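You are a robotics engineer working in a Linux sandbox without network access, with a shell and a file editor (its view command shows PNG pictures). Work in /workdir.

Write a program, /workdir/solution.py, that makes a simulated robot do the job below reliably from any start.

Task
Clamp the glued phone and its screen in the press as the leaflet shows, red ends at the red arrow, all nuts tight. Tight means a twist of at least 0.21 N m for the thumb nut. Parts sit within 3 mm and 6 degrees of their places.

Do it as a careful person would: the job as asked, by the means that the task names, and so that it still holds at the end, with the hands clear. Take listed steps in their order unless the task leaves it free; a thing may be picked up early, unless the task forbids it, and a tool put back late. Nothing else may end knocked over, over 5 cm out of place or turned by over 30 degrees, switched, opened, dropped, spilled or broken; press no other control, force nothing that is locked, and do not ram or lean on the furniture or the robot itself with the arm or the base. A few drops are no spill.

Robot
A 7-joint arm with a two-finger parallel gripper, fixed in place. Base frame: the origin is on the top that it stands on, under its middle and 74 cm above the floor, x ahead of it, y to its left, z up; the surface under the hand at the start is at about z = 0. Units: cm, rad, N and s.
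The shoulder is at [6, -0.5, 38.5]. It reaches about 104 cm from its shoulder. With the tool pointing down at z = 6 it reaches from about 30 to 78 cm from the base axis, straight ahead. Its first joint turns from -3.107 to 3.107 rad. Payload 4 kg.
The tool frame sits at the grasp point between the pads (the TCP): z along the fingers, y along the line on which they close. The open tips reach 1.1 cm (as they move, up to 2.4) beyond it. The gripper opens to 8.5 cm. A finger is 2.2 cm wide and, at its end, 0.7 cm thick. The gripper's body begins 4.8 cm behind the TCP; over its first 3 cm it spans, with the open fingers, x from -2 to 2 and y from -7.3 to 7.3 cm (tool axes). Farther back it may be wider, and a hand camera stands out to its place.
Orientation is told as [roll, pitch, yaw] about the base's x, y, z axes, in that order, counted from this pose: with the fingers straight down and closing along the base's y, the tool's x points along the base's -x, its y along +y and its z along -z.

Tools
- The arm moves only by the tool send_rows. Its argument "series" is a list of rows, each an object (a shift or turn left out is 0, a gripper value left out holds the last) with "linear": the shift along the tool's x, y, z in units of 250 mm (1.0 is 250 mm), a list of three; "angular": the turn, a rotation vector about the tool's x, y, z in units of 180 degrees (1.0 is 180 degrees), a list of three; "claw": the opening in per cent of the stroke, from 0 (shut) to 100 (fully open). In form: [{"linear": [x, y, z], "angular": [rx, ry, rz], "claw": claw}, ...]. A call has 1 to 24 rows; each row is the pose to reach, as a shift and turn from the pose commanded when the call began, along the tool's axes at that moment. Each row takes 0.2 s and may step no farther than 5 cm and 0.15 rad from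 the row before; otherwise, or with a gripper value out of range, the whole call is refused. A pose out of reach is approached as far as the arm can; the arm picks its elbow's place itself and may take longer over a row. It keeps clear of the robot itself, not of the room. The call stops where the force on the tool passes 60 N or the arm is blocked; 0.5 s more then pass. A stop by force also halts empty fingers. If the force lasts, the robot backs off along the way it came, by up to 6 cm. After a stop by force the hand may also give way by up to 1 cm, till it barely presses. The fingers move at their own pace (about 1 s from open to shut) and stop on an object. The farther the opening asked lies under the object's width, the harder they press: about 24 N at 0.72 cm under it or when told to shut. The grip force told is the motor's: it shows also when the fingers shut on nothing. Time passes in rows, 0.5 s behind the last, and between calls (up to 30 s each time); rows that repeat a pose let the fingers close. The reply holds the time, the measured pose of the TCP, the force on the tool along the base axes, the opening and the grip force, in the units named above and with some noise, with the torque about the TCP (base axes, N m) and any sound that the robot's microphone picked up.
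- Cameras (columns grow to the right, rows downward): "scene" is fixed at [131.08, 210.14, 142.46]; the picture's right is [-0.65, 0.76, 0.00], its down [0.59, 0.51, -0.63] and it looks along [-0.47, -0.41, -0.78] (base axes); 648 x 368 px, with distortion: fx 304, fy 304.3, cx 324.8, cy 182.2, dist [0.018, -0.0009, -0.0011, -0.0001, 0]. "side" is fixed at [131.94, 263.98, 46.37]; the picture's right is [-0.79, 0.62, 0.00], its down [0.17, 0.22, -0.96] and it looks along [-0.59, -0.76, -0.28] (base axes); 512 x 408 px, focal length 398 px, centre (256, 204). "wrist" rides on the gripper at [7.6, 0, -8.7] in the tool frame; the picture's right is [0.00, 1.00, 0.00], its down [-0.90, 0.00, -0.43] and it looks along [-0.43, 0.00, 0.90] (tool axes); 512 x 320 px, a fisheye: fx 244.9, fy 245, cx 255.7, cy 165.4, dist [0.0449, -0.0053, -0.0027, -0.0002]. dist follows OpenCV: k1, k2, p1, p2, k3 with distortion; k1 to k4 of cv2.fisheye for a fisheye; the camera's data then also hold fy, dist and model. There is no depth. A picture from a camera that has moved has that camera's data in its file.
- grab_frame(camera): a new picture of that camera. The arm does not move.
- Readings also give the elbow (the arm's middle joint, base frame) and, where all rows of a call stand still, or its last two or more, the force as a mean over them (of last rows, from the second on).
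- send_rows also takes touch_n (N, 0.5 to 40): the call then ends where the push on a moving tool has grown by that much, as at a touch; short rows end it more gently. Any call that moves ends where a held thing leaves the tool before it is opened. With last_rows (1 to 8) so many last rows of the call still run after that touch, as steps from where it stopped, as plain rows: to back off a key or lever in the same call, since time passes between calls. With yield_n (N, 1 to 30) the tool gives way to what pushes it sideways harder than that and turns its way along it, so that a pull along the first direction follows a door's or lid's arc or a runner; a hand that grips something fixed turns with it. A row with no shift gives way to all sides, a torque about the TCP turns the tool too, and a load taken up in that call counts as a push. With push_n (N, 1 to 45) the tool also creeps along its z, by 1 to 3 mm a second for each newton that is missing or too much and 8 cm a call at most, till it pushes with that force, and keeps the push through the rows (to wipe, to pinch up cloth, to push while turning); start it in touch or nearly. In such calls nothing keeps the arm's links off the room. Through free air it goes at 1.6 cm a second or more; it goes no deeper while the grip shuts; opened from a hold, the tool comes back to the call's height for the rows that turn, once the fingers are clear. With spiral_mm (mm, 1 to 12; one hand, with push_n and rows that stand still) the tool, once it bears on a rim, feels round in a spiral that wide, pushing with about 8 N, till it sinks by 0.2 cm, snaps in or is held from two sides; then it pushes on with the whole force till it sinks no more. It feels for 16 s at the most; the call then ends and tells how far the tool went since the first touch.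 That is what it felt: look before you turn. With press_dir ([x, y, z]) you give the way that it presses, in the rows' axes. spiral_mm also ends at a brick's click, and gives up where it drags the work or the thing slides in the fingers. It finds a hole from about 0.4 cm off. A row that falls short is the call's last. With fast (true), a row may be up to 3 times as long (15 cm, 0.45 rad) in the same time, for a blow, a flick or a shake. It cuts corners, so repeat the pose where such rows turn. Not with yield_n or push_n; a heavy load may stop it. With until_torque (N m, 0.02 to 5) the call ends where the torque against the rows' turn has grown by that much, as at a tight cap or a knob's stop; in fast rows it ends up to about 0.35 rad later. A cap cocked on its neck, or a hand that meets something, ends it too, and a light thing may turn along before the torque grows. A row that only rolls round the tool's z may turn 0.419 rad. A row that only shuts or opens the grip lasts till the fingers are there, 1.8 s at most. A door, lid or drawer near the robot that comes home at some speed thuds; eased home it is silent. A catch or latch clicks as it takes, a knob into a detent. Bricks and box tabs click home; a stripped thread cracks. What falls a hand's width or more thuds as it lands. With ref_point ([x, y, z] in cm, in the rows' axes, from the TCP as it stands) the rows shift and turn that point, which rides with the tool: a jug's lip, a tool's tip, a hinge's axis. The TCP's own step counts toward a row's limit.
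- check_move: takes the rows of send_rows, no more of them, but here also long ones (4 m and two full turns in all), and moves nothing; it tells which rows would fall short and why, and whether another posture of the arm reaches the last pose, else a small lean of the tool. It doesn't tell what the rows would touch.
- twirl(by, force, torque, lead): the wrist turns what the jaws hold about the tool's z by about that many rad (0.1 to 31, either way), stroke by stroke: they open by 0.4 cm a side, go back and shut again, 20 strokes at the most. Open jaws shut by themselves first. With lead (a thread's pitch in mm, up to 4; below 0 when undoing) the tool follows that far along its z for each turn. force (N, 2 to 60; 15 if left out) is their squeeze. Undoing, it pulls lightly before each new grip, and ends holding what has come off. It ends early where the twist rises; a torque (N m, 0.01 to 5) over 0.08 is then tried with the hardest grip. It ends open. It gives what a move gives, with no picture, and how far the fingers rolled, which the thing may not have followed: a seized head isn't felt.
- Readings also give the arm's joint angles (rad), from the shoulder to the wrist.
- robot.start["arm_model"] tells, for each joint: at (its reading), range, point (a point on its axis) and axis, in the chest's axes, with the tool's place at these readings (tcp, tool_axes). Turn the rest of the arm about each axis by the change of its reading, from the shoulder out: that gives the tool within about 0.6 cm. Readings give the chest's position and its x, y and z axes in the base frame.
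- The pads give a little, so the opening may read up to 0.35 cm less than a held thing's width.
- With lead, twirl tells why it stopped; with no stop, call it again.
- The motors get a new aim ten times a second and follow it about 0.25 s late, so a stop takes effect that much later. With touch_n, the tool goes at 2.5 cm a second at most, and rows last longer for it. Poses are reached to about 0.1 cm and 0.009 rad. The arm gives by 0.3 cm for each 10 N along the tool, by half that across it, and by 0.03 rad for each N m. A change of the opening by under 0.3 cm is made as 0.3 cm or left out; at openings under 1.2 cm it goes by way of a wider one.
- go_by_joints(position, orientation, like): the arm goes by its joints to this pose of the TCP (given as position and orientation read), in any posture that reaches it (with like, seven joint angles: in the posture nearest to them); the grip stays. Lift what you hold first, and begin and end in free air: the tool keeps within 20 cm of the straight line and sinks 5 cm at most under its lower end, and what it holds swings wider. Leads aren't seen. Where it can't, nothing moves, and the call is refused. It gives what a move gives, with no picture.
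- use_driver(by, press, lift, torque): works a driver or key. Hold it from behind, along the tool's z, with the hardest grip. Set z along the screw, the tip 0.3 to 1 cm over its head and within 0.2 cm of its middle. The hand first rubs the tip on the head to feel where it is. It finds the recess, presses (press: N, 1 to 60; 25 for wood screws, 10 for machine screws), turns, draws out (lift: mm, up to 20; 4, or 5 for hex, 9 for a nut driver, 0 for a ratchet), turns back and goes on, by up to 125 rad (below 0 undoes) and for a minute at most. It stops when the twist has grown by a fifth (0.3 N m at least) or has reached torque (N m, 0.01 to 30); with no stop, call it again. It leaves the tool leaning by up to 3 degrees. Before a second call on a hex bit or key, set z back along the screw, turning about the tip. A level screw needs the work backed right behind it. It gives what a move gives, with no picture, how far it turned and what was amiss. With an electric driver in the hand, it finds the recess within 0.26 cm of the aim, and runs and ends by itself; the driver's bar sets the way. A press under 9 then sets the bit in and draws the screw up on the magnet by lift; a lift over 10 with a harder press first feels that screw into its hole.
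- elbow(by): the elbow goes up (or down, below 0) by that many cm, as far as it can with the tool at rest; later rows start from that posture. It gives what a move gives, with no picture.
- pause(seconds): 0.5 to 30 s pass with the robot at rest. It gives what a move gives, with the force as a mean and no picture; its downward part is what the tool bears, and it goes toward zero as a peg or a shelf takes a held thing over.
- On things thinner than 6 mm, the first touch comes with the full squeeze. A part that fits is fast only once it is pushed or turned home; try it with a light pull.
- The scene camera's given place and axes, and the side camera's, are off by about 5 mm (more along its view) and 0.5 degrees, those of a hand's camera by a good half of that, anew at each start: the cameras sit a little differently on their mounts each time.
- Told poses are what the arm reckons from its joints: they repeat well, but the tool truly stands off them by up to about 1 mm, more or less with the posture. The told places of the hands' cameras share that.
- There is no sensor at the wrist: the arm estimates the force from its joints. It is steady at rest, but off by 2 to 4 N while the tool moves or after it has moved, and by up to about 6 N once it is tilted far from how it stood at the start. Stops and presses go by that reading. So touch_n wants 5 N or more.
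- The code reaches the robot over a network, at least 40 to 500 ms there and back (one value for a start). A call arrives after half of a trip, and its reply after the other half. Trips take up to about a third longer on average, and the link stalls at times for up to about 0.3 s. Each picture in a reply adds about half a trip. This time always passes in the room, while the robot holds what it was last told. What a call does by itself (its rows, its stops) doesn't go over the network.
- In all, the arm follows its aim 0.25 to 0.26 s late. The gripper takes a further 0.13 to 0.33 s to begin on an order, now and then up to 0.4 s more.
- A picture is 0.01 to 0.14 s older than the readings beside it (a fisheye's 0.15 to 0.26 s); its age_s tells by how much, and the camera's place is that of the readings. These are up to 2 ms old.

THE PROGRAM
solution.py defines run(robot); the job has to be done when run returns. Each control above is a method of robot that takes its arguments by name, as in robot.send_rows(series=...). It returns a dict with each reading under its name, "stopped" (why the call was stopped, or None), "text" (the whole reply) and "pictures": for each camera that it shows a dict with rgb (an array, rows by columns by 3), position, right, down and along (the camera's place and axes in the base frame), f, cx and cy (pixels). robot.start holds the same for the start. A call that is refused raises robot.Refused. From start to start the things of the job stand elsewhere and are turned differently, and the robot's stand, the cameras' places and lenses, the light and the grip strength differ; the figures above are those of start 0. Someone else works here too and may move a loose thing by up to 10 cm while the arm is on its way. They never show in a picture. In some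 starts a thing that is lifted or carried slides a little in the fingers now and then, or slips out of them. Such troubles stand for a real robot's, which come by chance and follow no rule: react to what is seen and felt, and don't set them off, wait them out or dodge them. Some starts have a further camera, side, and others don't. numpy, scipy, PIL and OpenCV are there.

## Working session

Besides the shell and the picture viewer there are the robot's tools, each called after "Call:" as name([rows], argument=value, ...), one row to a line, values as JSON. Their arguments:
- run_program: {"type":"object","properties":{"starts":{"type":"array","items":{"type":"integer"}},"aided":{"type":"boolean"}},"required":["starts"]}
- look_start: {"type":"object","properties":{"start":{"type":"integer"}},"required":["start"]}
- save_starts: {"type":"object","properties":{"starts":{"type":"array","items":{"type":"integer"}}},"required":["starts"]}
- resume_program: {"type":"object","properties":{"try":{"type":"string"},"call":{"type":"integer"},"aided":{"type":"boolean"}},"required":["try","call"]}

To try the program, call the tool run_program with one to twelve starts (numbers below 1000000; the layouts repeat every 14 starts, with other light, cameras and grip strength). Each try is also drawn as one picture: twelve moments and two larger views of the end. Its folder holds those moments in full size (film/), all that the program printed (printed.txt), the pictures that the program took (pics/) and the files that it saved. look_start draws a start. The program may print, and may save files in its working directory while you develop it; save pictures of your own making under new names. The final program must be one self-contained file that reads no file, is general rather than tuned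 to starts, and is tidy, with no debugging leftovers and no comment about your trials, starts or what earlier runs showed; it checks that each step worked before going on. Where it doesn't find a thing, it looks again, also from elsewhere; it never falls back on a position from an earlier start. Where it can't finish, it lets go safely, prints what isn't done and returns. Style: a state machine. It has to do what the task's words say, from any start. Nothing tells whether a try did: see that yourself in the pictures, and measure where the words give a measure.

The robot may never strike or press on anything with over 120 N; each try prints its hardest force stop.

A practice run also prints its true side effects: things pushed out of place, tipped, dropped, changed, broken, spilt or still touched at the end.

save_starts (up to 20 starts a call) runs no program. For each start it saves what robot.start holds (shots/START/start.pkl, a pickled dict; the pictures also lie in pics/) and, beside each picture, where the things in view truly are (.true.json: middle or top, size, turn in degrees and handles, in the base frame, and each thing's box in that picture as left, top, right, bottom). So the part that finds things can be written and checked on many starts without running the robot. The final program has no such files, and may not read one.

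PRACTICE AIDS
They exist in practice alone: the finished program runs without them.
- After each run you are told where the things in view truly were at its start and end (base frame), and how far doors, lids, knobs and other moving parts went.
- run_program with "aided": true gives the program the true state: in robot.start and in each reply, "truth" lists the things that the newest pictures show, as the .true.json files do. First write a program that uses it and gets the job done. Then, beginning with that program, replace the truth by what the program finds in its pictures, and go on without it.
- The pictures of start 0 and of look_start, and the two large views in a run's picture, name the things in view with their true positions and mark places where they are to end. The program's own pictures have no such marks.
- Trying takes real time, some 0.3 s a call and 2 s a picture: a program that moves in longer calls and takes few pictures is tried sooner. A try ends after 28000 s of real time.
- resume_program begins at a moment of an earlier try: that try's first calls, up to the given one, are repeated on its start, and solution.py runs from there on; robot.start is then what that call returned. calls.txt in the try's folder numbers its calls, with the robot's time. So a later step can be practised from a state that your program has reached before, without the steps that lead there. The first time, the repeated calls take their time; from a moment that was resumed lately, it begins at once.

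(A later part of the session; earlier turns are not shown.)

```bash
cd /workdir; cat dev/src/45_fit.py dev/src/50_room.py
```

```text
# ---------------------------------------------------------------------------- measuring by outlines

BLUER, REDDER, PALER, DARKER = (-1, 0, 1), (1, -1, 0), (0, 0, 1), (0, -0.6, 0)
PEG_BLUE, BUSH_RED, PAD_GREEN = (-0.5, -0.55, 0.45), (0.46, -1, 0), (-0.7, 1.1, -0.7)  # little swayed by the part's own shading
GLARE = 0.4  # by so many pixels an outline may show too wide or too narrow all round


@dataclass
class Outline:
    """Points whose convex hull shows as an edge. The tint tells inside from outside; without it, any change does."""
    points: np.ndarray
    tint: tuple = None

    @classmethod
    def around(cls, tint, *solids):
        return cls(np.vstack([solid.skin() for solid in solids]), tint)

    def moved(self, pose):
        return Outline(apply(pose, self.points), self.tint)

    def trace(self, eye):
        """Points along the edge as it shows from the eye, some three pixels apart."""
        rays = self.points - eye
        ahead = unit(rays.mean(0))
        across = unit(np.cross(ahead, np.eye(3)[np.abs(ahead).argmin()]))
        flat = rays @ np.c_[across, np.cross(ahead, across)] / np.maximum(rays @ ahead, 0.1)[:, None]
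        hull = cv2.convexHull(flat.astype(np.float32), returnPoints=False).ravel()
        loop = rays[np.r_[hull, hull[0]]]
        along = np.r_[0, np.cumsum(norm(np.diff(unit(loop), axis=0)))]
        places = np.linspace(0, along[-1], int(np.clip(along[-1] / 0.012, 10, 120)), endpoint=False)
        return [eye + np.stack([np.interp(places + nudge, along, axis) for axis in loop.T], 1) for nudge in (1e-4, 1e-3)]


def find_edges(view, pose, outlines, blockers, reach):
    """Rows of: a point on an outline, its normal, the pixel where the edge is, how clear it is, which outline."""
    eye, rows = view.eye[:3, 3], []
    for index, outline in enumerate(outlines):
        placed = outline.moved(pose)
        points, ahead = placed.trace(eye)
        pixels = view.pixels(points)
        normals = unit(view.pixels(ahead) - pixels)[:, ::-1] * (1, -1)
        normals *= np.sign((normals * (pixels - pixels.mean(0))).sum())
        span = max(reach * view.camera.focal[0] / norm(points - eye).mean(), 1.5)
        offsets = np.arange(-round(2 * span) - 3, round(2 * span) + 4) / 2
        lines = pixels[:, None] + offsets[:, None] * normals[:, None]
        colours = sample(view.colours, lines)
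        steps = colours[:, :-4] - colours[:, 4:]
        steps = norm(steps) / 1.5 if outline.tint is None else steps @ outline.tint
        steps *= sample(view.mask, lines[:, 2:-2]) > 0.99
        peaks = (steps[:, 1:-1] >= steps[:, :-2]) & (steps[:, 1:-1] > steps[:, 2:])
        best = (peaks * steps[:, 1:-1].clip(0, 0.35) / (1 + (offsets[3:-3] / span) ** 2)).argmax(1)
        before, peak, after = (steps[np.arange(len(best)), best + k] for k in range(3))
        offset = offsets[best + 3] + np.clip(0.25 * (after - before) / np.maximum(2 * peak - before - after, 1e-6), -0.3, 0.3)
        clear = ramp(peak, 0.04, 0.14) * peaks[np.arange(len(best)), best]
        found = np.c_[apply(invert(pose), points), normals, pixels + offset[:, None] * normals, clear, np.full(len(clear), index)]
        rows.append(found[view.shows(points, blockers)])
    return np.vstack(rows)


def twist(values):
    return shift(values[:3]) @ turn(values[3:])


def fit(outlines, pose, views, slack, blockers=(), reach=0.6, frame=None, camera_slack=(0,) * 6):
    """Lays the outlines on the pictures' edges; returns the pose and the share of the edges that bear it out.

    The slack tells how far the pose may be off, along and about the axes of the frame. With camera_slack,
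    the camera's place on the hand is measured as well.
    """
    frame = shift(pose[:3, 3]) if frame is None else frame
    camera, scales = views[0].camera, np.r_[slack, camera_slack]
    local, correction, values = invert(frame) @ pose, camera.correction, np.zeros(12)

    def settle(values):
        camera.correction = correction @ twist(values[6:] * scales[6:])
        return frame @ twist(values[:6] * scales[:6]) @ local

    def misses(values):
        placed = settle(values)
        return np.concatenate([((view.pixels(apply(placed, rows[:, :3])) - rows[:, 5:7]) * rows[:, 3:5]).sum(1)
                               for view, rows in zip(views, edges)])

    for span in (reach, reach, reach / 2, reach / 4, 0.1, 0.05):
        edges = [find_edges(view, settle(values), outlines, blockers, span) for view in views]
        (clear, owner), miss = np.vstack(edges)[:, 7:].T, misses(values)
        if clear.sum() < 6:
            settle(0 * values)
            return pose, 0.0
        slopes = np.stack([(misses(values + 1e-3 * step) - miss) * 1e3 if scale else 0 * miss
                           for step, scale in zip(np.eye(12), scales)], 1)
        slopes = np.c_[slopes, GLARE * (owner[:, None] == np.arange(len(outlines)))]
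        unknowns = np.r_[values, np.zeros(len(outlines))]
        for _ in range(5):
            spread = max(0.5, 1.5 * np.median(np.abs(miss[clear > 0])))
            weights = clear / (1 + (miss / spread) ** 2) ** 2 / (1 + spread ** 2)
            change = -np.linalg.solve(slopes.T * weights @ slopes + np.eye(len(unknowns)), slopes.T @ (weights * miss) + unknowns)
            unknowns, miss = unknowns + change, miss + slopes @ change
        values = unknowns[:12]
    return settle(values), float((clear * (np.abs(miss) < 1)).sum() / max(len(clear), 12))


# ---------------------------------------------------------------------------- the room

FLOOR = Solid.span((-300, 300), (-300, 300), (-50, 0))
CEILING = Solid.span((-300, 300), (-300, 300), (94, 150))
TALLEST = 28


def warmth(colours):
    return (colours[..., 0] - colours[..., 2]) / (colours[..., 0] + colours[..., 2] + 0.02)


def find_table(views):
    """The table's top, from the wood's colour and its straight edges."""
    axis = np.arange(-130, 150)
    points = grid(axis, axis, [0])
    total, colours = np.zeros(len(points)), np.zeros((len(points), 3))
    for view in views:
        distance = norm(points - view.eye[:3, 3])
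        weight = view.shows(points, STAND) * (distance < 135) / distance ** 2
        total += weight
        colours += weight[:, None] * sample(view.colours, view.pixels(points))
    colours = cv2.GaussianBlur((colours / (total[:, None] + 1e-12)).reshape(len(axis), -1, 3), (0, 0), 0.7)
    warm, seen = warmth(colours), cv2.erode((total > 0).astype(np.uint8).reshape(len(axis), -1), np.ones((7, 7)))
    green, yellow = colours[..., 1], warmth(colours[..., [1, 0, 2]])
    overexposed = (green > 1) & (warm > 0.08) & (yellow > np.maximum(0.085, 0.68 * warm)) & (yellow < 0.16)  # its red is clipped
    wood = ((green > 0.4) & (warm > 0.195) & (warm < 0.36)) | overexposed
    wood = cv2.morphologyEx(wood.astype(np.uint8), cv2.MORPH_OPEN, np.ones((4, 4)))
    count, labels, stats, _ = cv2.connectedComponentsWithStats(cv2.dilate(wood, np.ones((13, 13))))
    if count < 2:
        raise Trouble('the table is not to be seen')
    top = labels == 1 + stats[1:, cv2.CC_STAT_AREA].argmax()
    slopes = np.stack(np.gradient(np.clip(warm, 0.08, 0.22)), -1)[top & (seen > 0)]
    places = points[(top & (seen > 0)).ravel(), :2]

    def straightness(yaw):
        normals = about(Z, yaw)[:2, :2].T
        return sum((np.bincount((places @ n + 300).astype(int), slopes @ n) ** 2).sum() for n in normals)

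    yaw = max(np.radians(np.arange(0.25, 90, 0.5)), key=straightness)
    low, high = np.percentile(apply(about(Z, -yaw), points[(top & (wood > 0)).ravel()]), (0.2, 99.8), axis=0)
    return Solid(about(Z, yaw) @ shift((low + high) / 2), tuple((high - low) / 2))


def find_walls(table, views):
    """A wall is taken to stand at each edge of the table beyond which the brownish floor does not show."""
    walls = []
    for side in range(4):
        frame, edge, length = table.pose @ about(Z, side * math.pi / 2), table.half[side % 2], table.half[1 - side % 2]
        beyond = apply(frame, grid(edge + np.arange(4, 14, 2), np.arange(-length, length, 2), [0]))
        seen = np.concatenate([warmth(sample(view.colours, view.pixels(beyond)))[view.shows(beyond, STAND)] for view in views])
        if len(seen) < 100 or (seen > 0.07).mean() < 0.3:
            walls.append(Solid.span((edge - 2, 300), (-300, 300), (-50, 150)).moved(frame))
    return walls
```

```bash
cd /workdir; cat dev/src/55_things.py
```

```text
# ---------------------------------------------------------------------------- the things

def patch(x, y):
    return grid(*(np.arange(low, high + 0.01, 0.4) for low, high in (x, y)))


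def ring(radius):
    return radius * about(Z, np.arange(12) * math.pi / 6)[:, :2, 0]


def border(x, y):
    return np.r_[patch((-x, x), (y, y)), patch((-x, x), (-y, -y)), patch((x, x), (-y, y)), patch((-x, -x), (-y, y))]


def slab(length, width, z, rounding=0.0):
    x, y = length / 2 - rounding, width / 2 - rounding
    return Solid.span((-x, x), (-y, y), z, rounding)


def disc(diameter, z, x=0.0, y=0.0):
    return Solid.rod(x, y, z, diameter / 2)


@dataclass(eq=False)
class Kind:
    """A kind of thing, in a frame at the middle of its underside. Red ends point along -x."""
    name: str
    body: list
    outlines: list
    pattern: list  # colours, or with '-' their absence, that show from above at these places
    pattern_height: float
    looks_alike: int = 1  # in so many positions of a full turn; 0 for round things
    count: int = 1
    width: float = 0.0  # between the fingers
    tip_height: float = 0.0  # of the finger tips over the underside

    @property
    def is_round(self):
        return self.looks_alike == 0

    @property
    def middle(self):
        return self.body[0].pose[:3, 3]

    @property
    def opaque(self):
        return self.body[1:] if self is PLATE else self.body


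HOLES = [(-6.99, 0), (6.99, 0), (-4, -3.73), (4, 3.73), (-4, 3.73), (4, -3.73)]
POSTS = [(-9, -4.5), (9, 4.5), (-9, 4.5), (9, -4.5)]
BASE_TOP, POST_TOP = 1.4, 8.2

BASE = Kind(
    'base', [slab(21, 12.4, (0, BASE_TOP))] + [disc(0.8, (BASE_TOP, POST_TOP), *post) for post in POSTS],
    [Outline.around(PALER, slab(21, 12.4, (BASE_TOP,) * 2)),
     Outline(np.array([(-9.9, 0, BASE_TOP), (-8.1, 1.45, BASE_TOP), (-8.1, -1.45, BASE_TOP)]), REDDER)]
    + [Outline.around(DARKER, disc(0.85, (BASE_TOP,) * 2, *hole)) for hole in HOLES],
    [('pale', border(9.6, 5.2)), ('red', patch((-9.4, -8.2), (-0.8, 0.8))), ('-pale', border(11.8, 7.4))], BASE_TOP)
PEG = Kind(
    'peg', [disc(1.4, (1, 3.3)), disc(0.8, (0, 3.8))],
    [Outline.around(PEG_BLUE, disc(1.4, (1, 3.2)), disc(0.8, (3.8, 3.8)))],
    [('blue', ring(0.3)), ('-blue', ring(2.6))], 2.2,
    looks_alike=0, count=6, width=1.4, tip_height=1.6)
PAD = Kind(
    'pad', [slab(12.3, 5.8, (0, 1))],
    [Outline.around(PAD_GREEN, slab(12.3, 5.8, (0, 1), 0.8))],
    [('green', border(5.2, 2)), ('-green', border(7.2, 4))], 1.5,
    looks_alike=2, count=2, width=5.8, tip_height=0.2)
PHONE = Kind(
    'phone', [slab(12.38, 5.86, (0, 0.7))],
    [Outline.around(DARKER, slab(11.62, 5.04, (0.7, 0.7), 0.55)),
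     Outline.around(REDDER, Solid.span((-5.81, -4), (-2.45, 2.45), (0.6, 0.6))),
     Outline.around((0.3, 0.3, 0), Solid.span((-3.16, 4.73), (-2.42, 1.01), (0.6, 0.6)))],
    [('red', patch((-5.2, -4.8), (-1.6, 1.6))), ('pale', patch((-2, 3.6), (-1.6, 0))), ('dark', patch((-3.6, 5.2), (1.8, 1.8)))], 1.5,
    width=5.86, tip_height=0.12)
SCREEN = Kind(
    'screen', [slab(12.38, 5.86, (0, 0.25))],
    [Outline.around(DARKER, slab(12.38, 5.86, (0, 0.25), 0.8)),
     Outline.around(REDDER, Solid.span((-5.88, -4.52), (-1.67, 1.67), (0.25, 0.25)))],
    [('red', patch((-5.4, -5), (-1.2, 1.2))), ('navy', patch((-3.2, 0), (-2, 2))), ('navy', patch((0.4, 5.2), (-2, 2)))], 1.3,
    width=5.86, tip_height=-0.06)
PLATE = Kind(
    'plate', [slab(20.6, 11.6, (0, 1)), disc(3.2, (1, 3.8))],
    [Outline.around(BLUER, slab(20.6, 11.6, (0, 1))), Outline.around(DARKER, disc(3.2, (2, 3.8)))],
    [('pale', border(9.2, 4.8)), ('dark', ring(0.5)), ('-pale', border(11.6, 7))], 1.5,
    looks_alike=2, width=3.2, tip_height=1.7)
BUSH = Kind(
    'bush', [disc(2, (0, 1.4))],
    [Outline.around(BUSH_RED, disc(2, (0, 1.4)))],
    [('red', ring(0.6)), ('-red', ring(2))], 1.0,
    looks_alike=0, count=4, width=2.0, tip_height=0.3)
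NUT = Kind(
    'nut', [disc(3, (0, 1.5))],
    [Outline.around(None, disc(2.98, (1.5, 1.5))), Outline.around(DARKER, disc(0.85, (1.5, 1.5)))],
    [('brass', ring(1)), ('-brass', ring(2.6))], 1.3,
    looks_alike=0, count=4, width=3.0, tip_height=0.3)
CARTON = Kind(
    'carton', [slab(20, 13, (0, 9))],
    [Outline.around(PALER, slab(20, 13, (9, 9)))],
    [('pale', patch((-8.8, -3.2), (-5.2, 5.2))), ('pale', patch((3.2, 8.8), (-5.2, 5.2))), ('brass', patch((-0.4, 0.4), (-5.6, 5.6)))], 9,
    looks_alike=2)
RACK = Kind(
    'rack', [slab(11.8, 7.3, (0, 1.5))],
    [Outline.around(PALER, slab(11.8, 7.3, (1.5, 1.5)))],
    [('pale', border(5.2, 2.8)), ('wood', border(7.2, 4.8))], 1.5,
    looks_alike=2)
RISERS = [Solid.span(sorted((2 * x, 13.4 * x)), sorted((2 * y, 7 * y)), (0.6, 1.2)) for x in (-1, 1) for y in (-1, 1)]
TRAY = Kind(
    'tray', [slab(29.4, 16.4, (0, 0.6))] + RISERS,
    [Outline.around(BLUER, slab(29.4, 16.4, (0, 0.6)))],
    [('-wood', border(13.6, 7.2)), ('navy', border(11, 4.4)), ('wood', border(16, 9.6))], 0.6,
    looks_alike=2)
BOARD = shift([0, -9.6, 0.45]) @ about(X, math.pi / 3)
LEAFLET = Kind(
    'leaflet', [Solid.span((-21, 21), (0, 30), (-0.5, 0)).moved(BOARD), Solid.span((-21, 21), (-9.6, 9.6), (0, 1))],
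    [Outline.around(BLUER, Solid.span((-21, 21), (0, 29.7), (0, 0)).moved(BOARD))],
    [('pale', patch((x - 6, x + 6), (-8.8, -2))) for x in (-13, 0, 13)] + [('wood', patch((-20, 20), (-13, -10.6)))]
    + [('wood', patch((x - 1.2, x + 1.2), (-12, -8.4))) for x in (-23.2, 23.2)], 1.0)


FLATS = (PAD, PHONE, SCREEN)
FIXTURES = (LEAFLET, CARTON, BASE, TRAY, RACK)
PARTS = (PLATE, PAD, PHONE, SCREEN, NUT, BUSH, PEG)
SPINS = np.arange(24) * math.pi / 12
PEG_END_FOR_END = shift(4.72 * Z) @ about(X, math.pi)


@dataclass(eq=False)
class Thing:
    kind: Kind
    pose: np.ndarray

    @property
    def solids(self):
        return [solid.moved(self.pose) for solid in self.kind.body]

    @property
    def middle(self):
        return apply(self.pose, [self.kind.middle])[0]

    @property
    def is_lying(self):
        return self.kind.is_round and tilt_of(self.pose) > 0.8

    @property
    def underside(self):
        return self.middle[2] - (self.kind.width / 2 if self.is_lying else self.kind.middle[2])

    @property
    def slack(self):
        """How far a rough pose may be off, in the base's axes."""
        if self.is_lying:
            return 1, 1, 0.3, 0.05, 0.05, 0.3
        if self.kind in FLATS + (PLATE,):
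            return 1, 1, 0.8, 0.15, 0.15, 0.1
        return 1, 1, 0.05 if self.underside < 0.3 else 0.3, 0, 0, 0.1

    def has_colour(self, colour, point):
        """Whether the thing shows that colour at about that point, seen from above."""
        local = apply(invert(self.pose), [point])[0] if not self.is_lying else point - self.middle
        return any(name == colour and norm(marks - local[:2]).min() < 0.9 for name, marks in self.kind.pattern)

    def measured(self, views, blockers, reach):
        """The thing as the pictures show it, and how well they bear that out."""
        def fitted(thing):
            pose, support = fit(self.kind.outlines, thing.pose, views, self.slack, blockers, reach, shift(thing.middle))
            return Thing(self.kind, pose), support

        results = [fitted(self)]
        if self.kind is PEG and self.is_lying:
            results.append(fitted(Thing(PEG, results[0][0].pose @ PEG_END_FOR_END)))
        return max(results, key=lambda result: result[1])

    def resting(self, beneath):
        """The pose in which a flat thing would come to rest here, on what is beneath it."""
        stance = level(*self.pose[:2, 3], 0, yaw_of(self.pose))
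        spots = grid(*(np.linspace(0.1 - half, half - 0.1, 41) for half in self.kind.body[0].half[:2]), [1])
        slope_x, slope_y, height = linprog(Z, -spots, -ground(apply(stance, spots), beneath), bounds=(None, None)).x
        return stance @ shift(height * Z) @ turn([slope_y, -slope_x, 0])

    def on_table(self):
        return Thing(self.kind, shift(-self.underside * Z) @ self.pose)

    def towed(self, spot, pull):
        """The poses that a flat thing passes through when that spot on it is drawn along; the rest trails behind."""
        poses, step, spread = [self.pose], pull / 8, norm(self.kind.body[0].extent) ** 2 / 3
        for _ in range(8):
            point = apply(poses[-1], [spot])[0]
            lever = (point - poses[-1][:3, 3]) * (1, 1, 0)
            swing = about(Z, np.cross(lever, step)[2] / (lever @ lever + spread))
            poses.append(shift(point + step) @ swing @ shift(-point) @ poses[-1])
        return np.array(poses)

    def lies_at(self, pose):
        """Whether the thing lies as it would in that pose."""
        off = self.middle - Thing(self.kind, pose).middle
        turns = rotation_of(invert(alike(self.kind, pose)) @ self.pose) * (1, 1, not self.kind.is_round)
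        return norm(off[:2]) < 0.27 and abs(off[2]) < 0.35 and norm(turns).min() < 0.07

    def is_same_as(self, other):
        """Whether the two are one thing, seen twice."""
        off, kind = self.middle - other.middle, self.kind
        return other.kind is kind and norm(off[:2]) < 0.9 * max(kind.width, 1) and (kind.is_round or abs(off[2]) < 1.4)

    def toppled(self, yaw):
        """A round thing that stands here, laid on its side with its top pointing that way."""
        x, y, floor = self.pose[:3, 3]
        return Thing(self.kind, level(x, y, floor + self.kind.width / 2, yaw) @ about(Y, math.pi / 2) @ shift(-self.kind.middle))


def alike(kind, poses):
    """All the poses in which the kind lies as it does in those given."""
    variants = about(Z, SPINS if kind.is_round else np.arange(kind.looks_alike) * math.pi)
    if kind in (BUSH, NUT):
        variants = np.r_[variants, variants @ shift(2 * kind.middle) @ about(X, math.pi)]
    return (np.reshape(poses, (-1, 1, 4, 4)) @ variants).reshape(-1, 4, 4)


def solids_of(things):
    return [solid for thing in things for solid in thing.solids]


def ground(points, things, margin=0.0):
    """The height of the broad things that lie at the points, or within the margin of them; 0 on the bare table."""
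    heights = np.zeros(points.shape[:-1])
    for solid in solids_of(things):
        if solid.extent[:2].min() > 2 and tilt_of(solid.pose) < 0.3:
            column = Solid(level(*solid.pose[:3, 3], yaw_of(solid.pose)), (*solid.half[:2], 100), solid.radius)
            heights = np.maximum(heights, (column.distance(points) < margin) * (solid.pose[2, 3] + solid.half[2]))
    return heights


def spot(kind, views, area, blockers, beneath=()):
    """Things at the rough poses where the kind's pattern shows in the area, with its score, the likeliest first."""
    cell = 0.4
    axes = [np.arange(-half, half, cell) for half in area.half[:2]]
    places = apply(area.pose, grid(*axes, [0])) * (1, 1, 0)
    places[:, 2] = ground(places, beneath)
    points = places + kind.pattern_height * Z
    maps, total = {name.strip('-'): 0 for name, _ in kind.pattern}, 1e-9
    for view in views:
        rays = view.eye[:3, 3] - points
        weight, pixels = view.shows(points, blockers) * rays[:, 2].clip(0) / norm(rays) ** 3, view.pixels(points)
        maps = {name: values + weight * sample(view.shades[name], pixels) for name, values in maps.items()}
        total += weight
    maps = {name: (values / total).reshape(len(axes[0]), -1).astype(np.float32) for name, values in maps.items()}
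    yaws = np.arange(0, 2 * math.pi / kind.looks_alike, 0.09) if kind.looks_alike else [0.0]
    best, best_yaw = np.zeros((2, len(axes[0]), len(axes[1])), np.float32)
    for yaw in yaws:
        score = 1
        for name, marks in kind.pattern:
            cells = np.round(marks @ about(Z, yaw)[:2, :2].T / cell).astype(int)
            radius = np.abs(cells).max()
            kernel = np.zeros((2 * radius + 1,) * 2, np.float32)
            np.add.at(kernel, tuple((cells + radius).T), 1 / len(cells))
            share = cv2.filter2D(maps[name.strip('-')], -1, kernel)
            score = score * (1 - share if name[0] == '-' else share)
        best_yaw[score > best], best = yaw, np.maximum(best, score)
    peaks = np.flatnonzero((best > 0.08) & (best >= cv2.dilate(best, np.ones((5, 5)))))
    return [(Thing(kind, level(*places[peak], yaw_of(area.pose) + best_yaw.flat[peak])), best.flat[peak])
            for peak in sorted(peaks, key=lambda peak: -best.flat[peak])]


def locate(kind, views, area, blockers, others, fallen=False):
    """The things of a kind that the pictures show in the area, apart from the others, the surest first.

    Fallen things may lie on their side and on top of the others.
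    """
    def is_other(rough):
        if not fallen:
            return kind.is_round and ground(rough.middle, others) > 0
        return kind.is_round and any(other.has_colour(kind.pattern[0][0], rough.middle) for other in others)

    candidates = []
    roughs = [(rough, score) for rough, score in spot(kind, views, area, blockers, others * fallen) if not is_other(rough)]
    for rough, score in roughs[:2 * kind.count + 3]:
        near = sorted(views, key=lambda view: norm(view.eye[:3, 3] - rough.middle) + 200 * ~view.shows(rough.middle, blockers))[:4]
        thing, support = rough.measured(near, blockers, 0.8 if kind.is_round else 1.5)
        if kind.is_round and support < 0.9 and fallen:
            lying, other = max((rough.toppled(yaw).measured(near, blockers, 0.8) for yaw in SPINS[:12:2]), key=lambda pair: pair[1])
            if other > support + 0.1:
                thing, support = lying, other
        if support > (0.5 if kind in PARTS else 0.3):
            candidates.append((score * support, thing))
    found = []
    for _, thing in sorted(candidates, key=lambda pair: -pair[0]):
        if not any(map(thing.is_same_as, [*others, *found])):
            found.append(thing)
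    return found
```

```bash
cd /workdir; cat dev/src/60_bench.py
```

```text
# ---------------------------------------------------------------------------- what is known of the bench

HEADROOM = 4.3  # the arm travels higher than anything small that may stand about
CAMERA_SLACK = (0.3, 0.3, 0.6, 0.01, 0.01, 0.01)


class Bench:
    """Takes the pictures and keeps what they tell of the room, the loose things and the press."""

    def __init__(self, arm):
        self.arm = arm
        self.camera = Camera(arm.robot.start['pictures']['wrist'], arm.pose)
        self.table, self.walls = None, []
        self.things = []
        self.seated = []  # the parts in the press, posed in the base's frame
        self.held = None  # the part in the hand, posed in the tool's frame
        self.viewpoints = []

    def every(self, *kinds):
        return [thing for thing in self.things if thing.kind in kinds]

    @property
    def base(self):
        return self.every(BASE)[0]

    @property
    def stack(self):
        return [Thing(part.kind, self.base.pose @ part.pose) for part in self.seated]

    def in_press(self, kind):
        return [part for part in self.seated if part.kind is kind]

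    def others(self, thing):
        return [other for other in self.things + self.stack if other is not thing]

    def strays(self):
        """The loose parts that lie on the press, the topmost first."""
        return sorted((part for part in self.every(*PARTS) if ground(part.middle, [self.base]) > 0), key=lambda part: -part.middle[2])

    def unseat(self, part):
        """Counts a part of the press as loose again; returns it as such."""
        self.seated.remove(part)
        self.things.append(Thing(part.kind, self.base.pose @ part.pose))
        return self.things[-1]

    def blockers(self):
        """What may stand in the way of a look."""
        press = self.stack if self.every(BASE) else []
        return STAND + [solid.moved(thing.pose) for thing in self.every(LEAFLET, CARTON) + press for solid in thing.kind.opaque]

    def obstacles(self, without=None):
        return STAND + self.walls + [CEILING] + solids_of(self.others(without))

    def airspace(self):
        floor = HEADROOM if self.every(LEAFLET) else TALLEST
        solids = [solid for solid in self.obstacles() if solid.top > floor]
        return Space(self.arm.kinematics, solids + [FLOOR.moved(shift(Z * floor))], self.arm.opening,
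                     self.held.solids if self.held else ())

    def look(self):
        self.arm.rest()
        picture = self.arm.robot.grab_frame(camera='wrist')['pictures']['wrist']
        return View(self.camera, picture, self.arm.pose, self.arm.opening)

    def look_from(self, tools, costs):
        """Takes a picture from the best of these tool poses, given what each costs besides its posture."""
        space = self.airspace()
        clear = np.isfinite(costs) & (space.hand_gap(tools) > 2)
        order = np.flatnonzero(clear)[np.argsort(costs[clear])][:80]
        if not len(order):
            raise Trouble('there is no free place to look from')
        joints, strain = self.arm.postures(tools[order], space)
        best = np.argmin(strain + costs[order])
        if not np.isfinite(strain[best]):
            raise Trouble('no place to look from is in reach')
        self.arm.travel(joints[best], space)
        return self.look()

    def look_at(self, point, distance, bearing):
        """A picture of the point from about that distance, with the camera on about that side."""
        yaw, pitch, farther = grid(np.arange(-6, 6) * math.pi / 6, (-0.9, -0.6, -0.3, 0, 0.3, 0.6), (1, 1.4, 2)).T
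        aim = apply(self.camera.mount, np.multiply.outer(distance * farther, (0, -0.1, 1)))
        tools = shift(point) @ about(Z, bearing + yaw) @ DOWNWARD @ about(Y, pitch) @ shift(-aim)
        eyes = (tools @ self.camera.mount)[:, :3, 3]
        hidden = np.array([any(solid.hides(eye, point + Z) for solid in self.blockers()) for eye in eyes])
        slant = np.arccos(unit(eyes - point)[:, 2])
        return self.look_from(tools, np.abs(yaw) + 2 * np.maximum(0, slant - 0.45) + 2 * (farther - 1) + 5 * hidden)

    def look_around(self):
        """Three pictures from high up, which tell where the table and the walls are."""
        x, y = self.arm.pose[:2, 3] - self.arm.kinematics.shoulder[:2]
        azimuth = np.clip(math.atan2(y, x), -1, 1)
        x, y = self.arm.kinematics.shoulder[:2] + 42 * np.array([math.cos(azimuth), math.sin(azimuth)])
        views = [self.look_from((level(x, y, 42, azimuth + yaw) @ DOWNWARD)[None], np.zeros(1))
                 for yaw in np.array([2, 0, -2]) * math.copysign(1, self.arm.joints[6])]
        self.camera.balance(views)
        self.measure_room(views)
        return views

    def measure_room(self, views):
        self.table = find_table(views)
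        self.walls = find_walls(self.table, views)

    def look_over(self, views, count):
        """These pictures and more, up to the count, until they cover the table."""
        while len(views) < count and (view := self.next_view(views)):
            views = views + [view]
            if not self.things:
                self.measure_room(views)
        return views

    def next_view(self, views):
        """A picture from where most is to be seen that these views leave out; None if little is left."""
        shoulder = self.arm.kinematics.shoulder * (1, 1, 0)
        cells = grid(np.arange(-100, 120, 6), np.arange(-110, 110, 6), [0])
        cells = cells[(self.table.distance(cells) < 3) & (norm(cells - shoulder) < 110) & (STAND[1].distance(cells) > 1)]
        cells[::3, 2] = 9
        blockers = self.blockers()

        def quality(eye):
            local = apply(invert(eye), cells)
            seen = sample(self.camera.mask(STROKE), self.camera.pixels(local))
            for solid in blockers:
                seen *= ~solid.hides(eye[:3, 3], cells)
            return seen * np.minimum(1, 50 ** 2 * eye[2, 3] / norm(local) ** 3)

        radius, azimuth, yaw, pitch = grid((32, 46, 60, 72), np.arange(-2.1, 2.2, 0.3), np.arange(-2, 2.1), (0, 0.45, -0.45)).T
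        tools = shift(shoulder + 34 * Z) @ about(Z, azimuth) @ shift(np.outer(radius, X)) @ about(Z, yaw) @ DOWNWARD @ about(Y, pitch)
        tools = tools[self.table.distance(tools[:, :3, 3] * (1, 1, 0)) < 5]
        for earlier in self.viewpoints[-12:]:
            tools = tools[apart(tools, earlier) > 8]
        have = sum(quality(view.eye) for view in views) + np.zeros(len(cells))
        gains = np.array([np.minimum(quality(eye), np.maximum(0, 2 - have)) @ np.exp(-have) for eye in tools @ self.camera.mount])
        if gains.max(initial=0) < 8:
            return None
        view = self.look_from(tools, -2.5 * np.log(gains + 1e-3))
        self.viewpoints.append(view.tool)
        return view

    def calibrate(self, views):
        """Finds the base and, from its holes and edges, how the camera sits on the hand."""
        results, before = [], self.camera.correction
        for rough, score in spot(BASE, views, self.table, self.blockers())[:4]:
            self.camera.correction = np.eye(4)
            pose, support = fit(BASE.outlines, rough.pose, views, rough.slack, self.blockers(), 1.5, camera_slack=CAMERA_SLACK)
            results.append((support > 0.7, score, pose, self.camera.correction))
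        found, _, pose, correction = max(results, key=lambda result: result[:2], default=(False,) * 4)
        self.camera.correction = correction if found else before
        if not found:
            raise Trouble('the base is not to be seen')
        self.things = [thing for thing in self.things if thing.kind is not BASE] + [Thing(BASE, pose)]

    def take_stock(self, kinds, views, area, fallen=False):
        """Looks for those things of these kinds that are not yet known."""
        covered = [part for part in self.stack if part.kind in FLATS][:-1]
        for kind in kinds:
            if self.missing(kind):
                others = self.things + [part for part in self.stack if all((part.pose != low.pose).any() for low in covered)]
                self.things += locate(kind, views, area, self.blockers(), others, fallen)[:self.missing(kind)]

    def missing(self, kind):
        return kind.count - sum(thing.kind is kind for thing in self.things + self.seated + [self.held] * bool(self.held))

    def review(self, views, area):
        """Brings what is known of the area up to date: what is gone is forgotten, and what is missing is looked for."""
        def is_in_view(thing):
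            return area.distance(thing.middle) < 0 and any(view.shows(thing.middle + Z, self.blockers()) for view in views)

        if area.distance(self.base.middle) < -6 and not self.follow_press(views):
            self.find_press(views)
        for thing in filter(is_in_view, self.every(TRAY, RACK)):
            if not self.follow(thing, views):
                found = locate(thing.kind, views, self.table, self.blockers(), [])
                thing.pose = next((other.pose for other in found if apart(other.pose, thing.pose) < 12), thing.pose)
        for thing in filter(is_in_view, self.every(*PARTS)):
            if not self.follow(thing, views):
                self.things.remove(thing)
        self.take_stock(PARTS, views, area, fallen=True)

    def check_seats(self, views):
        """Strikes those pegs off the press that do not show in their holes, and the top layer if it has shifted.

        The upper pad has to come off for a missing peg too, as it leaves the fingers no room.
        """
        for peg in self.in_press(PEG):
            top = apply(self.base.pose @ peg.pose, np.c_[np.r_[ring(0.12), ring(0.5)], np.repeat((3.85, 3.5), 12)])
            blue = np.hstack([sample(view.shades['blue'], view.pixels(top))[view.shows(top, self.blockers())] for view in views])
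            if len(blue) and blue.mean() < 0.06:
                self.seated.remove(peg)
        in_the_way = len(self.in_press(PEG)) < PEG.count and len(self.in_press(PAD)) == PAD.count
        for layer in [part for part in self.seated if part.kind in FLATS][-1:]:
            loose = self.unseat(layer)
            if not self.follow(loose, views):
                self.things.remove(loose)
            elif loose.lies_at(self.base.pose @ layer.pose) and not in_the_way:
                self.things.remove(loose)
                self.seated.append(layer)

    def follow(self, thing, views):
        """Measures a loose thing anew; returns whether the pictures show it about where it was."""
        blockers = self.blockers() + self.base.solids[1:]
        seen, support = thing.measured(views, blockers, 0.9)
        if support < 0.55 or any(map(seen.is_same_as, self.others(thing))):
            return False
        thing.pose = seen.pose
        if not thing.kind.is_round:
            beneath = [other for other in self.others(thing) if other.middle[2] < thing.middle[2]]
            pose, other = fit(thing.kind.outlines, thing.resting(beneath), views, (0.3, 0.3, 0.04, 0.002, 0.002, 0.03), blockers, 0.4)
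            if other > support - 0.12:
                thing.pose = pose
        return True

    def past_load(self, view):
        return view.without([solid.moved(self.held.pose) for solid in self.held.kind.opaque]) if self.held else view

    def measure_press(self, pose, views, reach):
        covered = self.in_press(PLATE)  # the plate dims what is under it
        marks = self.in_press(BUSH) + self.in_press(NUT) if covered else self.in_press(PEG)
        marks = [part.kind.outlines[0].moved(part.pose) for part in marks]
        outlines = (BASE.outlines[:1] if covered else BASE.outlines) + marks
        solids = BASE.body + [solid.moved(part.pose) for part in self.seated for solid in part.kind.opaque]
        blockers = STAND + solids_of(self.every(LEAFLET, CARTON)) + [solid.moved(pose) for solid in solids]
        return fit(outlines, pose, views, (reach, reach, 0.05, 0, 0, 0.06 * reach), blockers, reach)

    def follow_press(self, views):
        """Measures the base, with the parts in it, anew; returns whether it is about where it was."""
        pose, support = self.measure_press(self.base.pose, [self.past_load(view) for view in views], 0.5)
        if support > 0.5:
            self.base.pose = pose
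        return support > 0.5

    def find_press(self, views):
        """Looks for the base after it has been moved: round about where it was, and wherever its pattern shows."""
        nearby = [self.base.pose @ level(x, y, 0, yaw) for x, y, yaw in grid((0, -3, 3), (0, -3, 3), (0, -0.3, 0.3))]
        best = 0.5
        for rough in nearby + [rough.pose for rough, _ in spot(BASE, views, self.table, STAND)[:4]]:
            pose, support = self.measure_press(rough, views, 1.5)
            if support > best:
                self.base.pose, best = pose, support
            if best > 0.75:
                return

    def follow_held(self, view):
        """Measures how the part sits in the fingers; returns whether the picture shows it there."""
        kind = self.held.kind
        pads = view.tool @ shift(Z * (tip_reach(view.opening) - 0.5))
        slack = (0.4, 0.02, 0.4, 0.01, 0.1, 0.1 if kind is PLATE else 0.01)
        squash = np.diag([1, view.opening / kind.width if kind is PAD else 1, 1, 1])
        outlines = [outline.moved(squash) for outline in kind.outlines]
        pose, support = fit(outlines, view.tool @ self.held.pose, [view], slack, reach=0.7, frame=pads)
        if support > 0.45:
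            self.held.pose = invert(view.tool) @ pose
        return support > 0.45
```

```bash
cd /workdir; cat dev/src/70_plan.py
```

```text
# ---------------------------------------------------------------------------- choosing grasps

LEANS = np.radians(np.arange(-60, 61, 12))
SLIGHT_LEANS = np.radians([-8, -6, -4, -2, 2, 4, 6, 8])  # for a nut whose post the upright hand does not reach
LOOK_BACK = 11  # so far before a grasp the hand stops for its first picture
OPEN_BY = (1.9, 0.9)  # so much wider than a part the fingers open: where there is room, and where there is not
RELEASE_BY = 0.9
HOOK_GAP = 2.0  # so far behind a pad's edge the finger tips come down to hook it
UPRIGHT_REACH = (25.0, 71.0)  # between these distances from the shoulder the upright hand has room to turn a nut
LEEWAY = 4.2  # so far the press may be slid from its place
PARKING_COST, TOWING_COST = 10.0, 28.0
HANDY = 48  # the arm works best this far from its shoulder


def ways_out(tools):
    """Straight ways to a part and away with it: between the hand's axis and the vertical, or bent away from the stand."""
    back = -tools[:, :3, 2]
    places, plate = tools[:, :2, 3], STAND[0].corners()[:, :2]
    away = np.c_[unit(places - np.clip(places, plate.min(0) + 2, plate.max(0) - 2)), np.zeros(len(tools))]
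    return LOOK_BACK * unit(np.array([unit(back + Z), back, unit(back + Z) + 0.5 * away, back + 0.5 * away]))


def leaning(opening, leans):
    """Tool poses whose fingers close on the z axis with their lowest corner at z = 0."""
    across = -1.1 * np.clip(leans / 0.8, -1, 1)
    rise = (1.1 - np.abs(across)) * np.abs(np.sin(leans))
    tips = np.outer(across, X) + tip_reach(opening) * Z
    return shift(np.outer(rise, Z)) @ DOWNWARD @ about(Y, leans) @ shift(-tips)


def grasps(thing, layered=False):
    """Tool poses that grip the thing as it lies, and how awkward each is.

    Once there are layers in the press, a peg has to be held at the fingers' edge to go in beside them.
    """
    kind, stance = thing.kind, thing.pose @ shift(Z * thing.kind.tip_height)
    spins, offsets, leans = SPINS, (0,), np.r_[LEANS, SLIGHT_LEANS] if kind is NUT else LEANS
    if kind in FLATS:
        spins, offsets, leans = (0, math.pi), (0, -1.5, 1.5, -3, 3, -4.5, 4.5), LEANS[1:-1]
    elif thing.is_lying:
        stance = level(*thing.middle[:2], thing.underside + 0.15, math.atan2(thing.pose[1, 2], thing.pose[0, 2]))
        spins, offsets = (0, math.pi), (0.7, 0, -0.7) if kind is PEG else (0, -0.4, 0.4)
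    depths = (0.15, 0) if kind is SCREEN else (0,)
    asides = (0.7, -0.7) if kind is PEG and layered and not thing.is_lying else (0,)
    spin, offset, lean, depth, aside = grid(spins, offsets, leans, depths, asides).T
    place = shift(np.outer(offset, X) - np.outer(depth, Z)) @ about(Z, spin) @ shift(np.outer(aside, X))
    return stance @ place @ leaning(kind.width, lean), 0.6 * np.abs(offset - offsets[0]) + 4 * (depths[0] - depth) + 3 * lean ** 2


def holds(kind):
    """Places on a flat thing where the shut finger tips can draw it, and which way its edge faces if they hook behind that.

    Elsewhere they press on its top, beside the phone's glue. A pad under pressure would take the tray along.
    """
    (length, width, _), top = kind.body[0].half, kind.body[0].top
    places = [(x, -0.7, top) for x in (-2.4, 0, 4)] if kind is PHONE else [(x, 0, top) for x in (-4.4, 0, 4.4)]
    hooks = [(place + side * width * Y, side * Y) for place in places for side in (-1, 1)]
    hooks += [(top * Z + side * length * X, side * X) for side in (-1, 1)]
    return [(place, np.zeros(3)) for place in places] + hooks * (kind is PAD)


@dataclass
class Move:
    """A tool pose to work at, the way from there to where the hand comes from, and the posture at that place."""
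    cost: float = np.inf
    tool: np.ndarray = None
    way: np.ndarray = None
    joints: np.ndarray = None
    opening: float = 0.0
    pull: np.ndarray = None  # for drawing a part along
    presses: bool = False  # whether the finger tips bear on its top for that

    def __bool__(self):
        return self.tool is not None


def cheapest(moves):
    return min(moves, key=lambda move: move.cost, default=Move())


class Planner:
    """Weighs up the ways to take a part and to set it down."""

    def __init__(self, arm, bench):
        self.arm, self.bench = arm, bench
        self.failed = []  # tool poses at which the work went wrong

    def rate(self, tools, ways, extra, opening, floor, thing=None):
        """Those of the tool poses that the hand can get to on one of the ways, the cheapest first.

        The finger tips may go down to the floor, and so are not kept off what lies lower. The thing
        is what they go for: it is not in their way, but has to get clear of the stand itself.
        """
        kinematics, spare = self.arm.kinematics, 0.05 if thing else 0.02  # a part that is still to be measured needs leeway
        extra = extra + np.zeros(len(tools))
        for tool in self.failed:
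            extra += 4 * (norm(tools[:, :3, 3] - tool[:3, 3]) + 3 * norm(rotation_of(invert(tool) @ tools)) < 1.4)
        space = Space(kinematics, [solid for solid in self.bench.obstacles(thing) if solid.top > floor + 0.3], opening)
        index = np.flatnonzero(np.isfinite(extra) & (hand_height(tools, opening) > floor + 1.2) & (tools[:, 2, 2] < -0.4))
        if not len(index):
            return []
        joints, costs = self.arm.postures(tools[index], space, spare)
        moves, left = [], np.isfinite(costs)
        for number, way in enumerate(np.broadcast_to(ways, (len(ways), len(tools), 3))[:, index]):
            chosen = np.flatnonzero(left)
            if not len(chosen):
                break
            shifts = shift(np.multiply.outer((0, 0.12, 0.3, 0.45, 0.65, 1), way[chosen]))
            gap = np.min([space.hand_gap(moved @ tools[index[chosen]], 2.0) for moved in shifts], axis=0)
            if thing and opening:
                gap = np.minimum(gap, STAND[0].distance(apply(shifts, thing.solids[0].skin())).min((0, 2), initial=2.0))
            starts, reached = kinematics.solve(shifts[-1] @ tools[index[chosen]], joints[chosen], 6, spare)
            fine = reached & is_usable(starts) & (gap > 0.2) & (space.arm_gap(starts) > 0.5)
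            total = costs[chosen] + extra[index[chosen]] + 2 * np.maximum(0, 1.5 - gap) ** 2 + 0.1 * number
            moves += [Move(total[i], tools[index[chosen[i]]], way[chosen[i]], starts[i], opening) for i in np.flatnonzero(fine)]
            left[chosen[fine & (gap > 1)]] = False
        return sorted(moves, key=lambda move: move.cost)

    def placing(self, held, goals, height, drop, extra=0.0, thing=None):
        """The best way to set the held part down on one of the goals, coming from where its underside is that high.

        Where the hand would else get too low, the part may be let go above the goal by up to the drop.
        """
        kind, opening = held.kind, held.kind.width + RELEASE_BY
        tools, floor = goals @ invert(held.pose), Thing(kind, goals[0]).underside
        lowest = np.minimum(apply(tools, finger_tips(kind.width))[..., 2].min(1) + 0.1, hand_height(tools, opening) - 1.3)
        lifts = np.maximum(floor - lowest, 0)
        extra = extra + 3 * tilt_of(tools) ** 2 + np.where(lifts < drop, 2 * lifts, np.inf)
        ways = np.outer(height - floor - lifts, Z)[None]
        return cheapest(self.rate(shift(np.outer(lifts, Z)) @ tools, ways, extra, opening, floor, thing))

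    def seating(self, held, seat, thing=None):
        """The best way to bring the held part to its seat. A nut needs a hand that is about upright, to be turned."""
        goals = alike(held.kind, self.bench.base.pose @ seat)
        tilts = tilt_of(goals @ invert(held.pose)) * (held.kind is NUT)
        extra = np.where(tilts < 0.17, 15 * tilts, np.inf)
        return self.placing(held, goals, POST_TOP + 1.6, 1.2 if held.kind is BUSH else 0.3, extra, thing)

    def parking(self, held, seat):
        """The best way to set the held part down on a free spot of the table, from where it can be taken to its seat.

        A round part that cannot be stood up is laid down with its top toward the robot.
        """
        kind, table = held.kind, self.bench.table
        radius, azimuth = grid(np.arange(34, 73, 2), np.arange(-1.8, 1.8, 0.05)).T
        spots = self.arm.kinematics.shoulder * (1, 1, 0) + radius[:, None] * about(Z, azimuth)[:, :3, 0]
        stances, (length, width, _) = shift(spots)[:, None] @ about(Z, SPINS), kind.body[0].extent
        thirds = apply(stances, np.outer((-2 / 3, 0, 2 / 3), length * X) + 0.5 * Z)
        room = np.min([solid.distance(thirds).min(-1) for solid in self.bench.obstacles()], axis=0)
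        edge = (table.extent[:2] - np.abs(apply(invert(table.pose), thirds)[..., :2])).min((2, 3))
        room = np.minimum(room, edge - 3) - max(math.hypot(length / 3, width), 2.5)
        costs = 0.04 * norm(spots - self.arm.pose[:3, 3])[:, None] + np.where(room > 0.8, 0.4 * np.maximum(0, 4 - room), np.inf)
        best = Move()
        for _ in range(12):
            index = costs.min(1).argmin()
            if costs[index].min() >= best.cost or best.cost < PARKING_COST:
                break
            choices, extra = [stances[index]], costs[index]
            if kind.is_round:
                standing = Thing(kind, shift(spots[index]))
                lying = [standing.toppled(azimuth[index] + math.pi + swing).pose for swing in (-0.6, -0.3, 0, 0.3, 0.6)]
                choices, extra = [alike(kind, standing.pose), alike(kind, lying)], extra.min()
            move = next(filter(None, (self.placing(held, goals, HEADROOM + 2.2, 2.0, extra) for goals in choices)), Move())
            if move:
                move.cost = move.cost / 3 + min(self.picking(Thing(kind, move.tool @ held.pose).on_table(), seat).cost, 40)
            best = cheapest([best, move])
            costs[norm(spots - spots[index]) < 6] = np.inf
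        return best

    def sunk(self, points, without, margin=0.0):
        """How far the deepest of the points lies under the table, or under a broad thing on it."""
        return np.maximum(ground(points, self.bench.others(without), margin) - points[..., 2], 0).max(-1)

    def picks(self, thing, without):
        """The ways to grip the thing, the cheapest first."""
        (tools, awkward), kind, moves = grasps(thing, bool(self.bench.in_press(PAD))), thing.kind, []
        core = apply(thing.pose, kind.body[0].skin() * (0.9, 0.8, 1))
        allowed = 0.1 + self.sunk(core, without)  # a rough pose may itself be too low
        on_posts = kind in (PLATE, BUSH) and thing.underside > 4
        ways = LOOK_BACK * Z[None] if on_posts else ways_out(tools)
        for spare, extra in zip(OPEN_BY, (0, 1.5)):
            if cheapest(moves).cost > extra:
                tips = np.vstack([finger_tips(kind.width + share * spare) for share in (0, 0.5, 1)])
                stubbing = np.maximum(self.sunk(apply(tools, tips), without, 0.2) - allowed, 0)
                moves += self.rate(tools, ways, awkward + extra + 100 * stubbing, kind.width + spare, thing.underside, without)
        return sorted(moves, key=lambda move: move.cost)

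    def picking(self, thing, seat):
        """The best way to take the thing, counting what it then costs to seat it or, failing that, to park it."""
        best, weighed = Move(), []
        for pick in self.picks(thing, thing):
            held = Thing(thing.kind, invert(pick.tool) @ thing.pose)
            axis = held.pose[:3, 2:] if thing.kind.is_round else held.pose[:3]
            if pick.cost < best.cost and not any(np.allclose(axis, other, atol=0.01) for other in weighed):
                weighed.append(axis)
                if seat is not None:
                    upright = abs(held.pose[2, 2]) if thing.kind in (BUSH, NUT) else -held.pose[2, 2]
                    stays_lying = thing.kind.is_round and upright < 0.55
                    pick.cost += min(self.seating(held, seat, thing).cost, PARKING_COST + 6 * stays_lying)
                best = cheapest([best, pick])
        return best

    def first_to_pull(self, moves, pull, floor, thing=None):
        """The first of these moves from which the hand can go on along the pull."""
        for move in moves[:6]:
            along = shift(np.outer((0.33, 0.67, 1), pull)) @ move.tool
            if len(self.rate(along, move.way[None], 0, move.opening, floor, thing)) == 3:
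                move.pull = pull
                return move
        return Move()

    def tows(self, thing):
        """Places for the shut finger tips and pulls that draw a flat thing along, the most promising first."""
        trays, body, options = self.bench.every(TRAY), thing.kind.body[0], []
        solids = [STAND[1]] + solids_of([other for other in self.bench.others(thing) if other not in trays])
        for (place, outward), heading, length in itertools.product(holds(thing.kind), SPINS[::2], (4.5, 8)):
            pull, outward, presses = length * about(Z, heading)[:3, 0], thing.pose[:3, :3] @ outward, not outward.any()
            if not presses and outward @ pull > -0.75 * length:
                continue
            poses = thing.towed(place, pull)
            rims = apply(poses[1:], body.skin()[:64])
            room = min(min(solid.distance(rims * (1, 1, 0) + Z).min() for solid in solids), 2)
            if room < 0.3 or self.bench.table.distance(rims * (1, 1, 0)).max() > 0.1:
                continue
            track = apply(poses, [place])[:, 0]
            rubbing = (thing.kind is PAD) * ground(rims, trays).any(1)  # a pad clings to the tray
            if presses:
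                risk = 15 * np.ptp(ground(track, trays)) + 3 * (thing.kind is PAD) + 1.5 * length * rubbing.mean()
            else:
                track, pull = track + HOOK_GAP * outward - 0.75 * Z, pull * (1 + 1.2 / length)
                risk = 100 * self.sunk(np.r_[track, track - HOOK_GAP * outward] - 0.1 * Z, thing) + 0.3 * length * rubbing.mean()
            end = Thing(thing.kind, Thing(thing.kind, poses[-1]).resting(trays))
            risk += 3 * self.sunk(rims, thing).max() + 30 * max(tilt_of(end.pose) - tilt_of(thing.pose), 0)
            rest = min(cheapest(self.picks(end, thing)).cost, 20 + 4 * rubbing[-1]) + 0.2 * abs(self.arm.radius(end.middle) - HANDY)
            options.append((rest + 0.2 * length + risk - room, track[0], pull, presses))
        return [option[1:] for option in sorted(options, key=lambda option: option[0])]

    def towing(self, thing):
        """The best way to draw a flat thing, with the shut finger tips, to where it can be taken."""
        spin, lean = grid(SPINS, LEANS).T
        for place, pull, presses in self.tows(thing):
            tools, floor = shift(place) @ about(Z, spin) @ leaning(0, lean), min(thing.underside, place[2] - 0.2)
            moves = self.rate(tools, ways_out(tools), 3 * lean ** 2, 0, floor, thing if presses else None)
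            if move := self.first_to_pull(moves, pull, floor, thing):
                move.presses = presses
                return move
        return Move()

    def nudging(self, thing):
        """The best way to get the finger tips round a round thing, however it lies, and slide it into the open."""
        floor = thing.underside
        opening = 2 * norm(np.vstack([solid.skin() for solid in thing.solids]) - thing.middle).max() + 0.7
        spin, aside, lean = grid(SPINS, (0, -0.7, 0.7), LEANS[1:-1]).T
        tools = level(*thing.middle[:2], floor + 0.2, 0) @ about(Z, spin) @ shift(np.outer(aside, X)) @ leaning(thing.kind.width, lean)
        moves = self.rate(tools, ways_out(tools), 3 * lean ** 2 + np.abs(aside), opening, floor, thing)
        pulls = 3.5 * about(Z, SPINS)[:, :3, 0]
        solids = [solid for solid in self.bench.obstacles(thing) if solid.top > floor + 0.3]
        room = np.min([solid.distance(thing.middle + np.multiply.outer((0.4, 1), pulls)) for solid in solids], axis=0).sum(0)
        return next(filter(None, (self.first_to_pull(moves, pull, floor, thing) for pull in pulls[np.argsort(-room)[:8]])), Move())

    def sliding(self, home):
        """The best way to slide the press, by its plate's knob, to where the upright hand reaches the posts better, if need be."""
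        base = self.bench.base
        heading, length = grid(SPINS, np.linspace(0, LEEWAY, 7)).T
        pulls = np.vstack([np.zeros(3), (home - base.middle) * (1, 1, 0) + length[:, None] * about(Z, heading)[:, :3, 0]])
        radii = self.arm.radius(apply(shift(pulls) @ base.pose, np.c_[POSTS, np.zeros(4)]))
        margin = np.minimum(radii - UPRIGHT_REACH[0], UPRIGHT_REACH[1] - radii).min(1)
        if margin[0] > -0.4:
            return Move()
        board, solids = base.solids[0], [STAND[1]] + solids_of([thing for thing in self.bench.things if thing is not base])
        rims = np.vstack([solid.skin() for solid in solids]) * (1, 1, 0) + 0.5 * Z
        room = np.min([board.distance(rims - pulls[:, None]).min(1)]
                      + [solid.distance(board.skin() + pulls[:, None]).min(1) for solid in solids], axis=0)
        costs = 0.2 * norm(pulls) - 2 * margin.clip(max=1.5) - room.clip(max=2.5)
        costs[(margin < margin[0] + 0.8) | (room < 0.3)] = np.inf
        if not np.isfinite(costs.min()):
            return Move()
        tools, awkward = grasps(Thing(PLATE, base.pose @ self.bench.in_press(PLATE)[0].pose))
        moves = self.rate(tools, LOOK_BACK * Z[None], awkward, PLATE.width + OPEN_BY[0], POST_TOP)
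        return self.first_to_pull(moves, pulls[costs.argmin()], POST_TOP)

    def turning(self, nut):
        """The best way to bring the fingers round a nut that sits on its post."""
        spin, lean = grid(SPINS, np.r_[0, SLIGHT_LEANS]).T
        tools = nut.pose @ shift(Z * NUT.tip_height) @ about(Z, spin) @ leaning(NUT.width, lean)
        return cheapest(self.rate(tools, 4 * Z[None], 15 * np.abs(lean), NUT.width + 1.2, POST_TOP))
```

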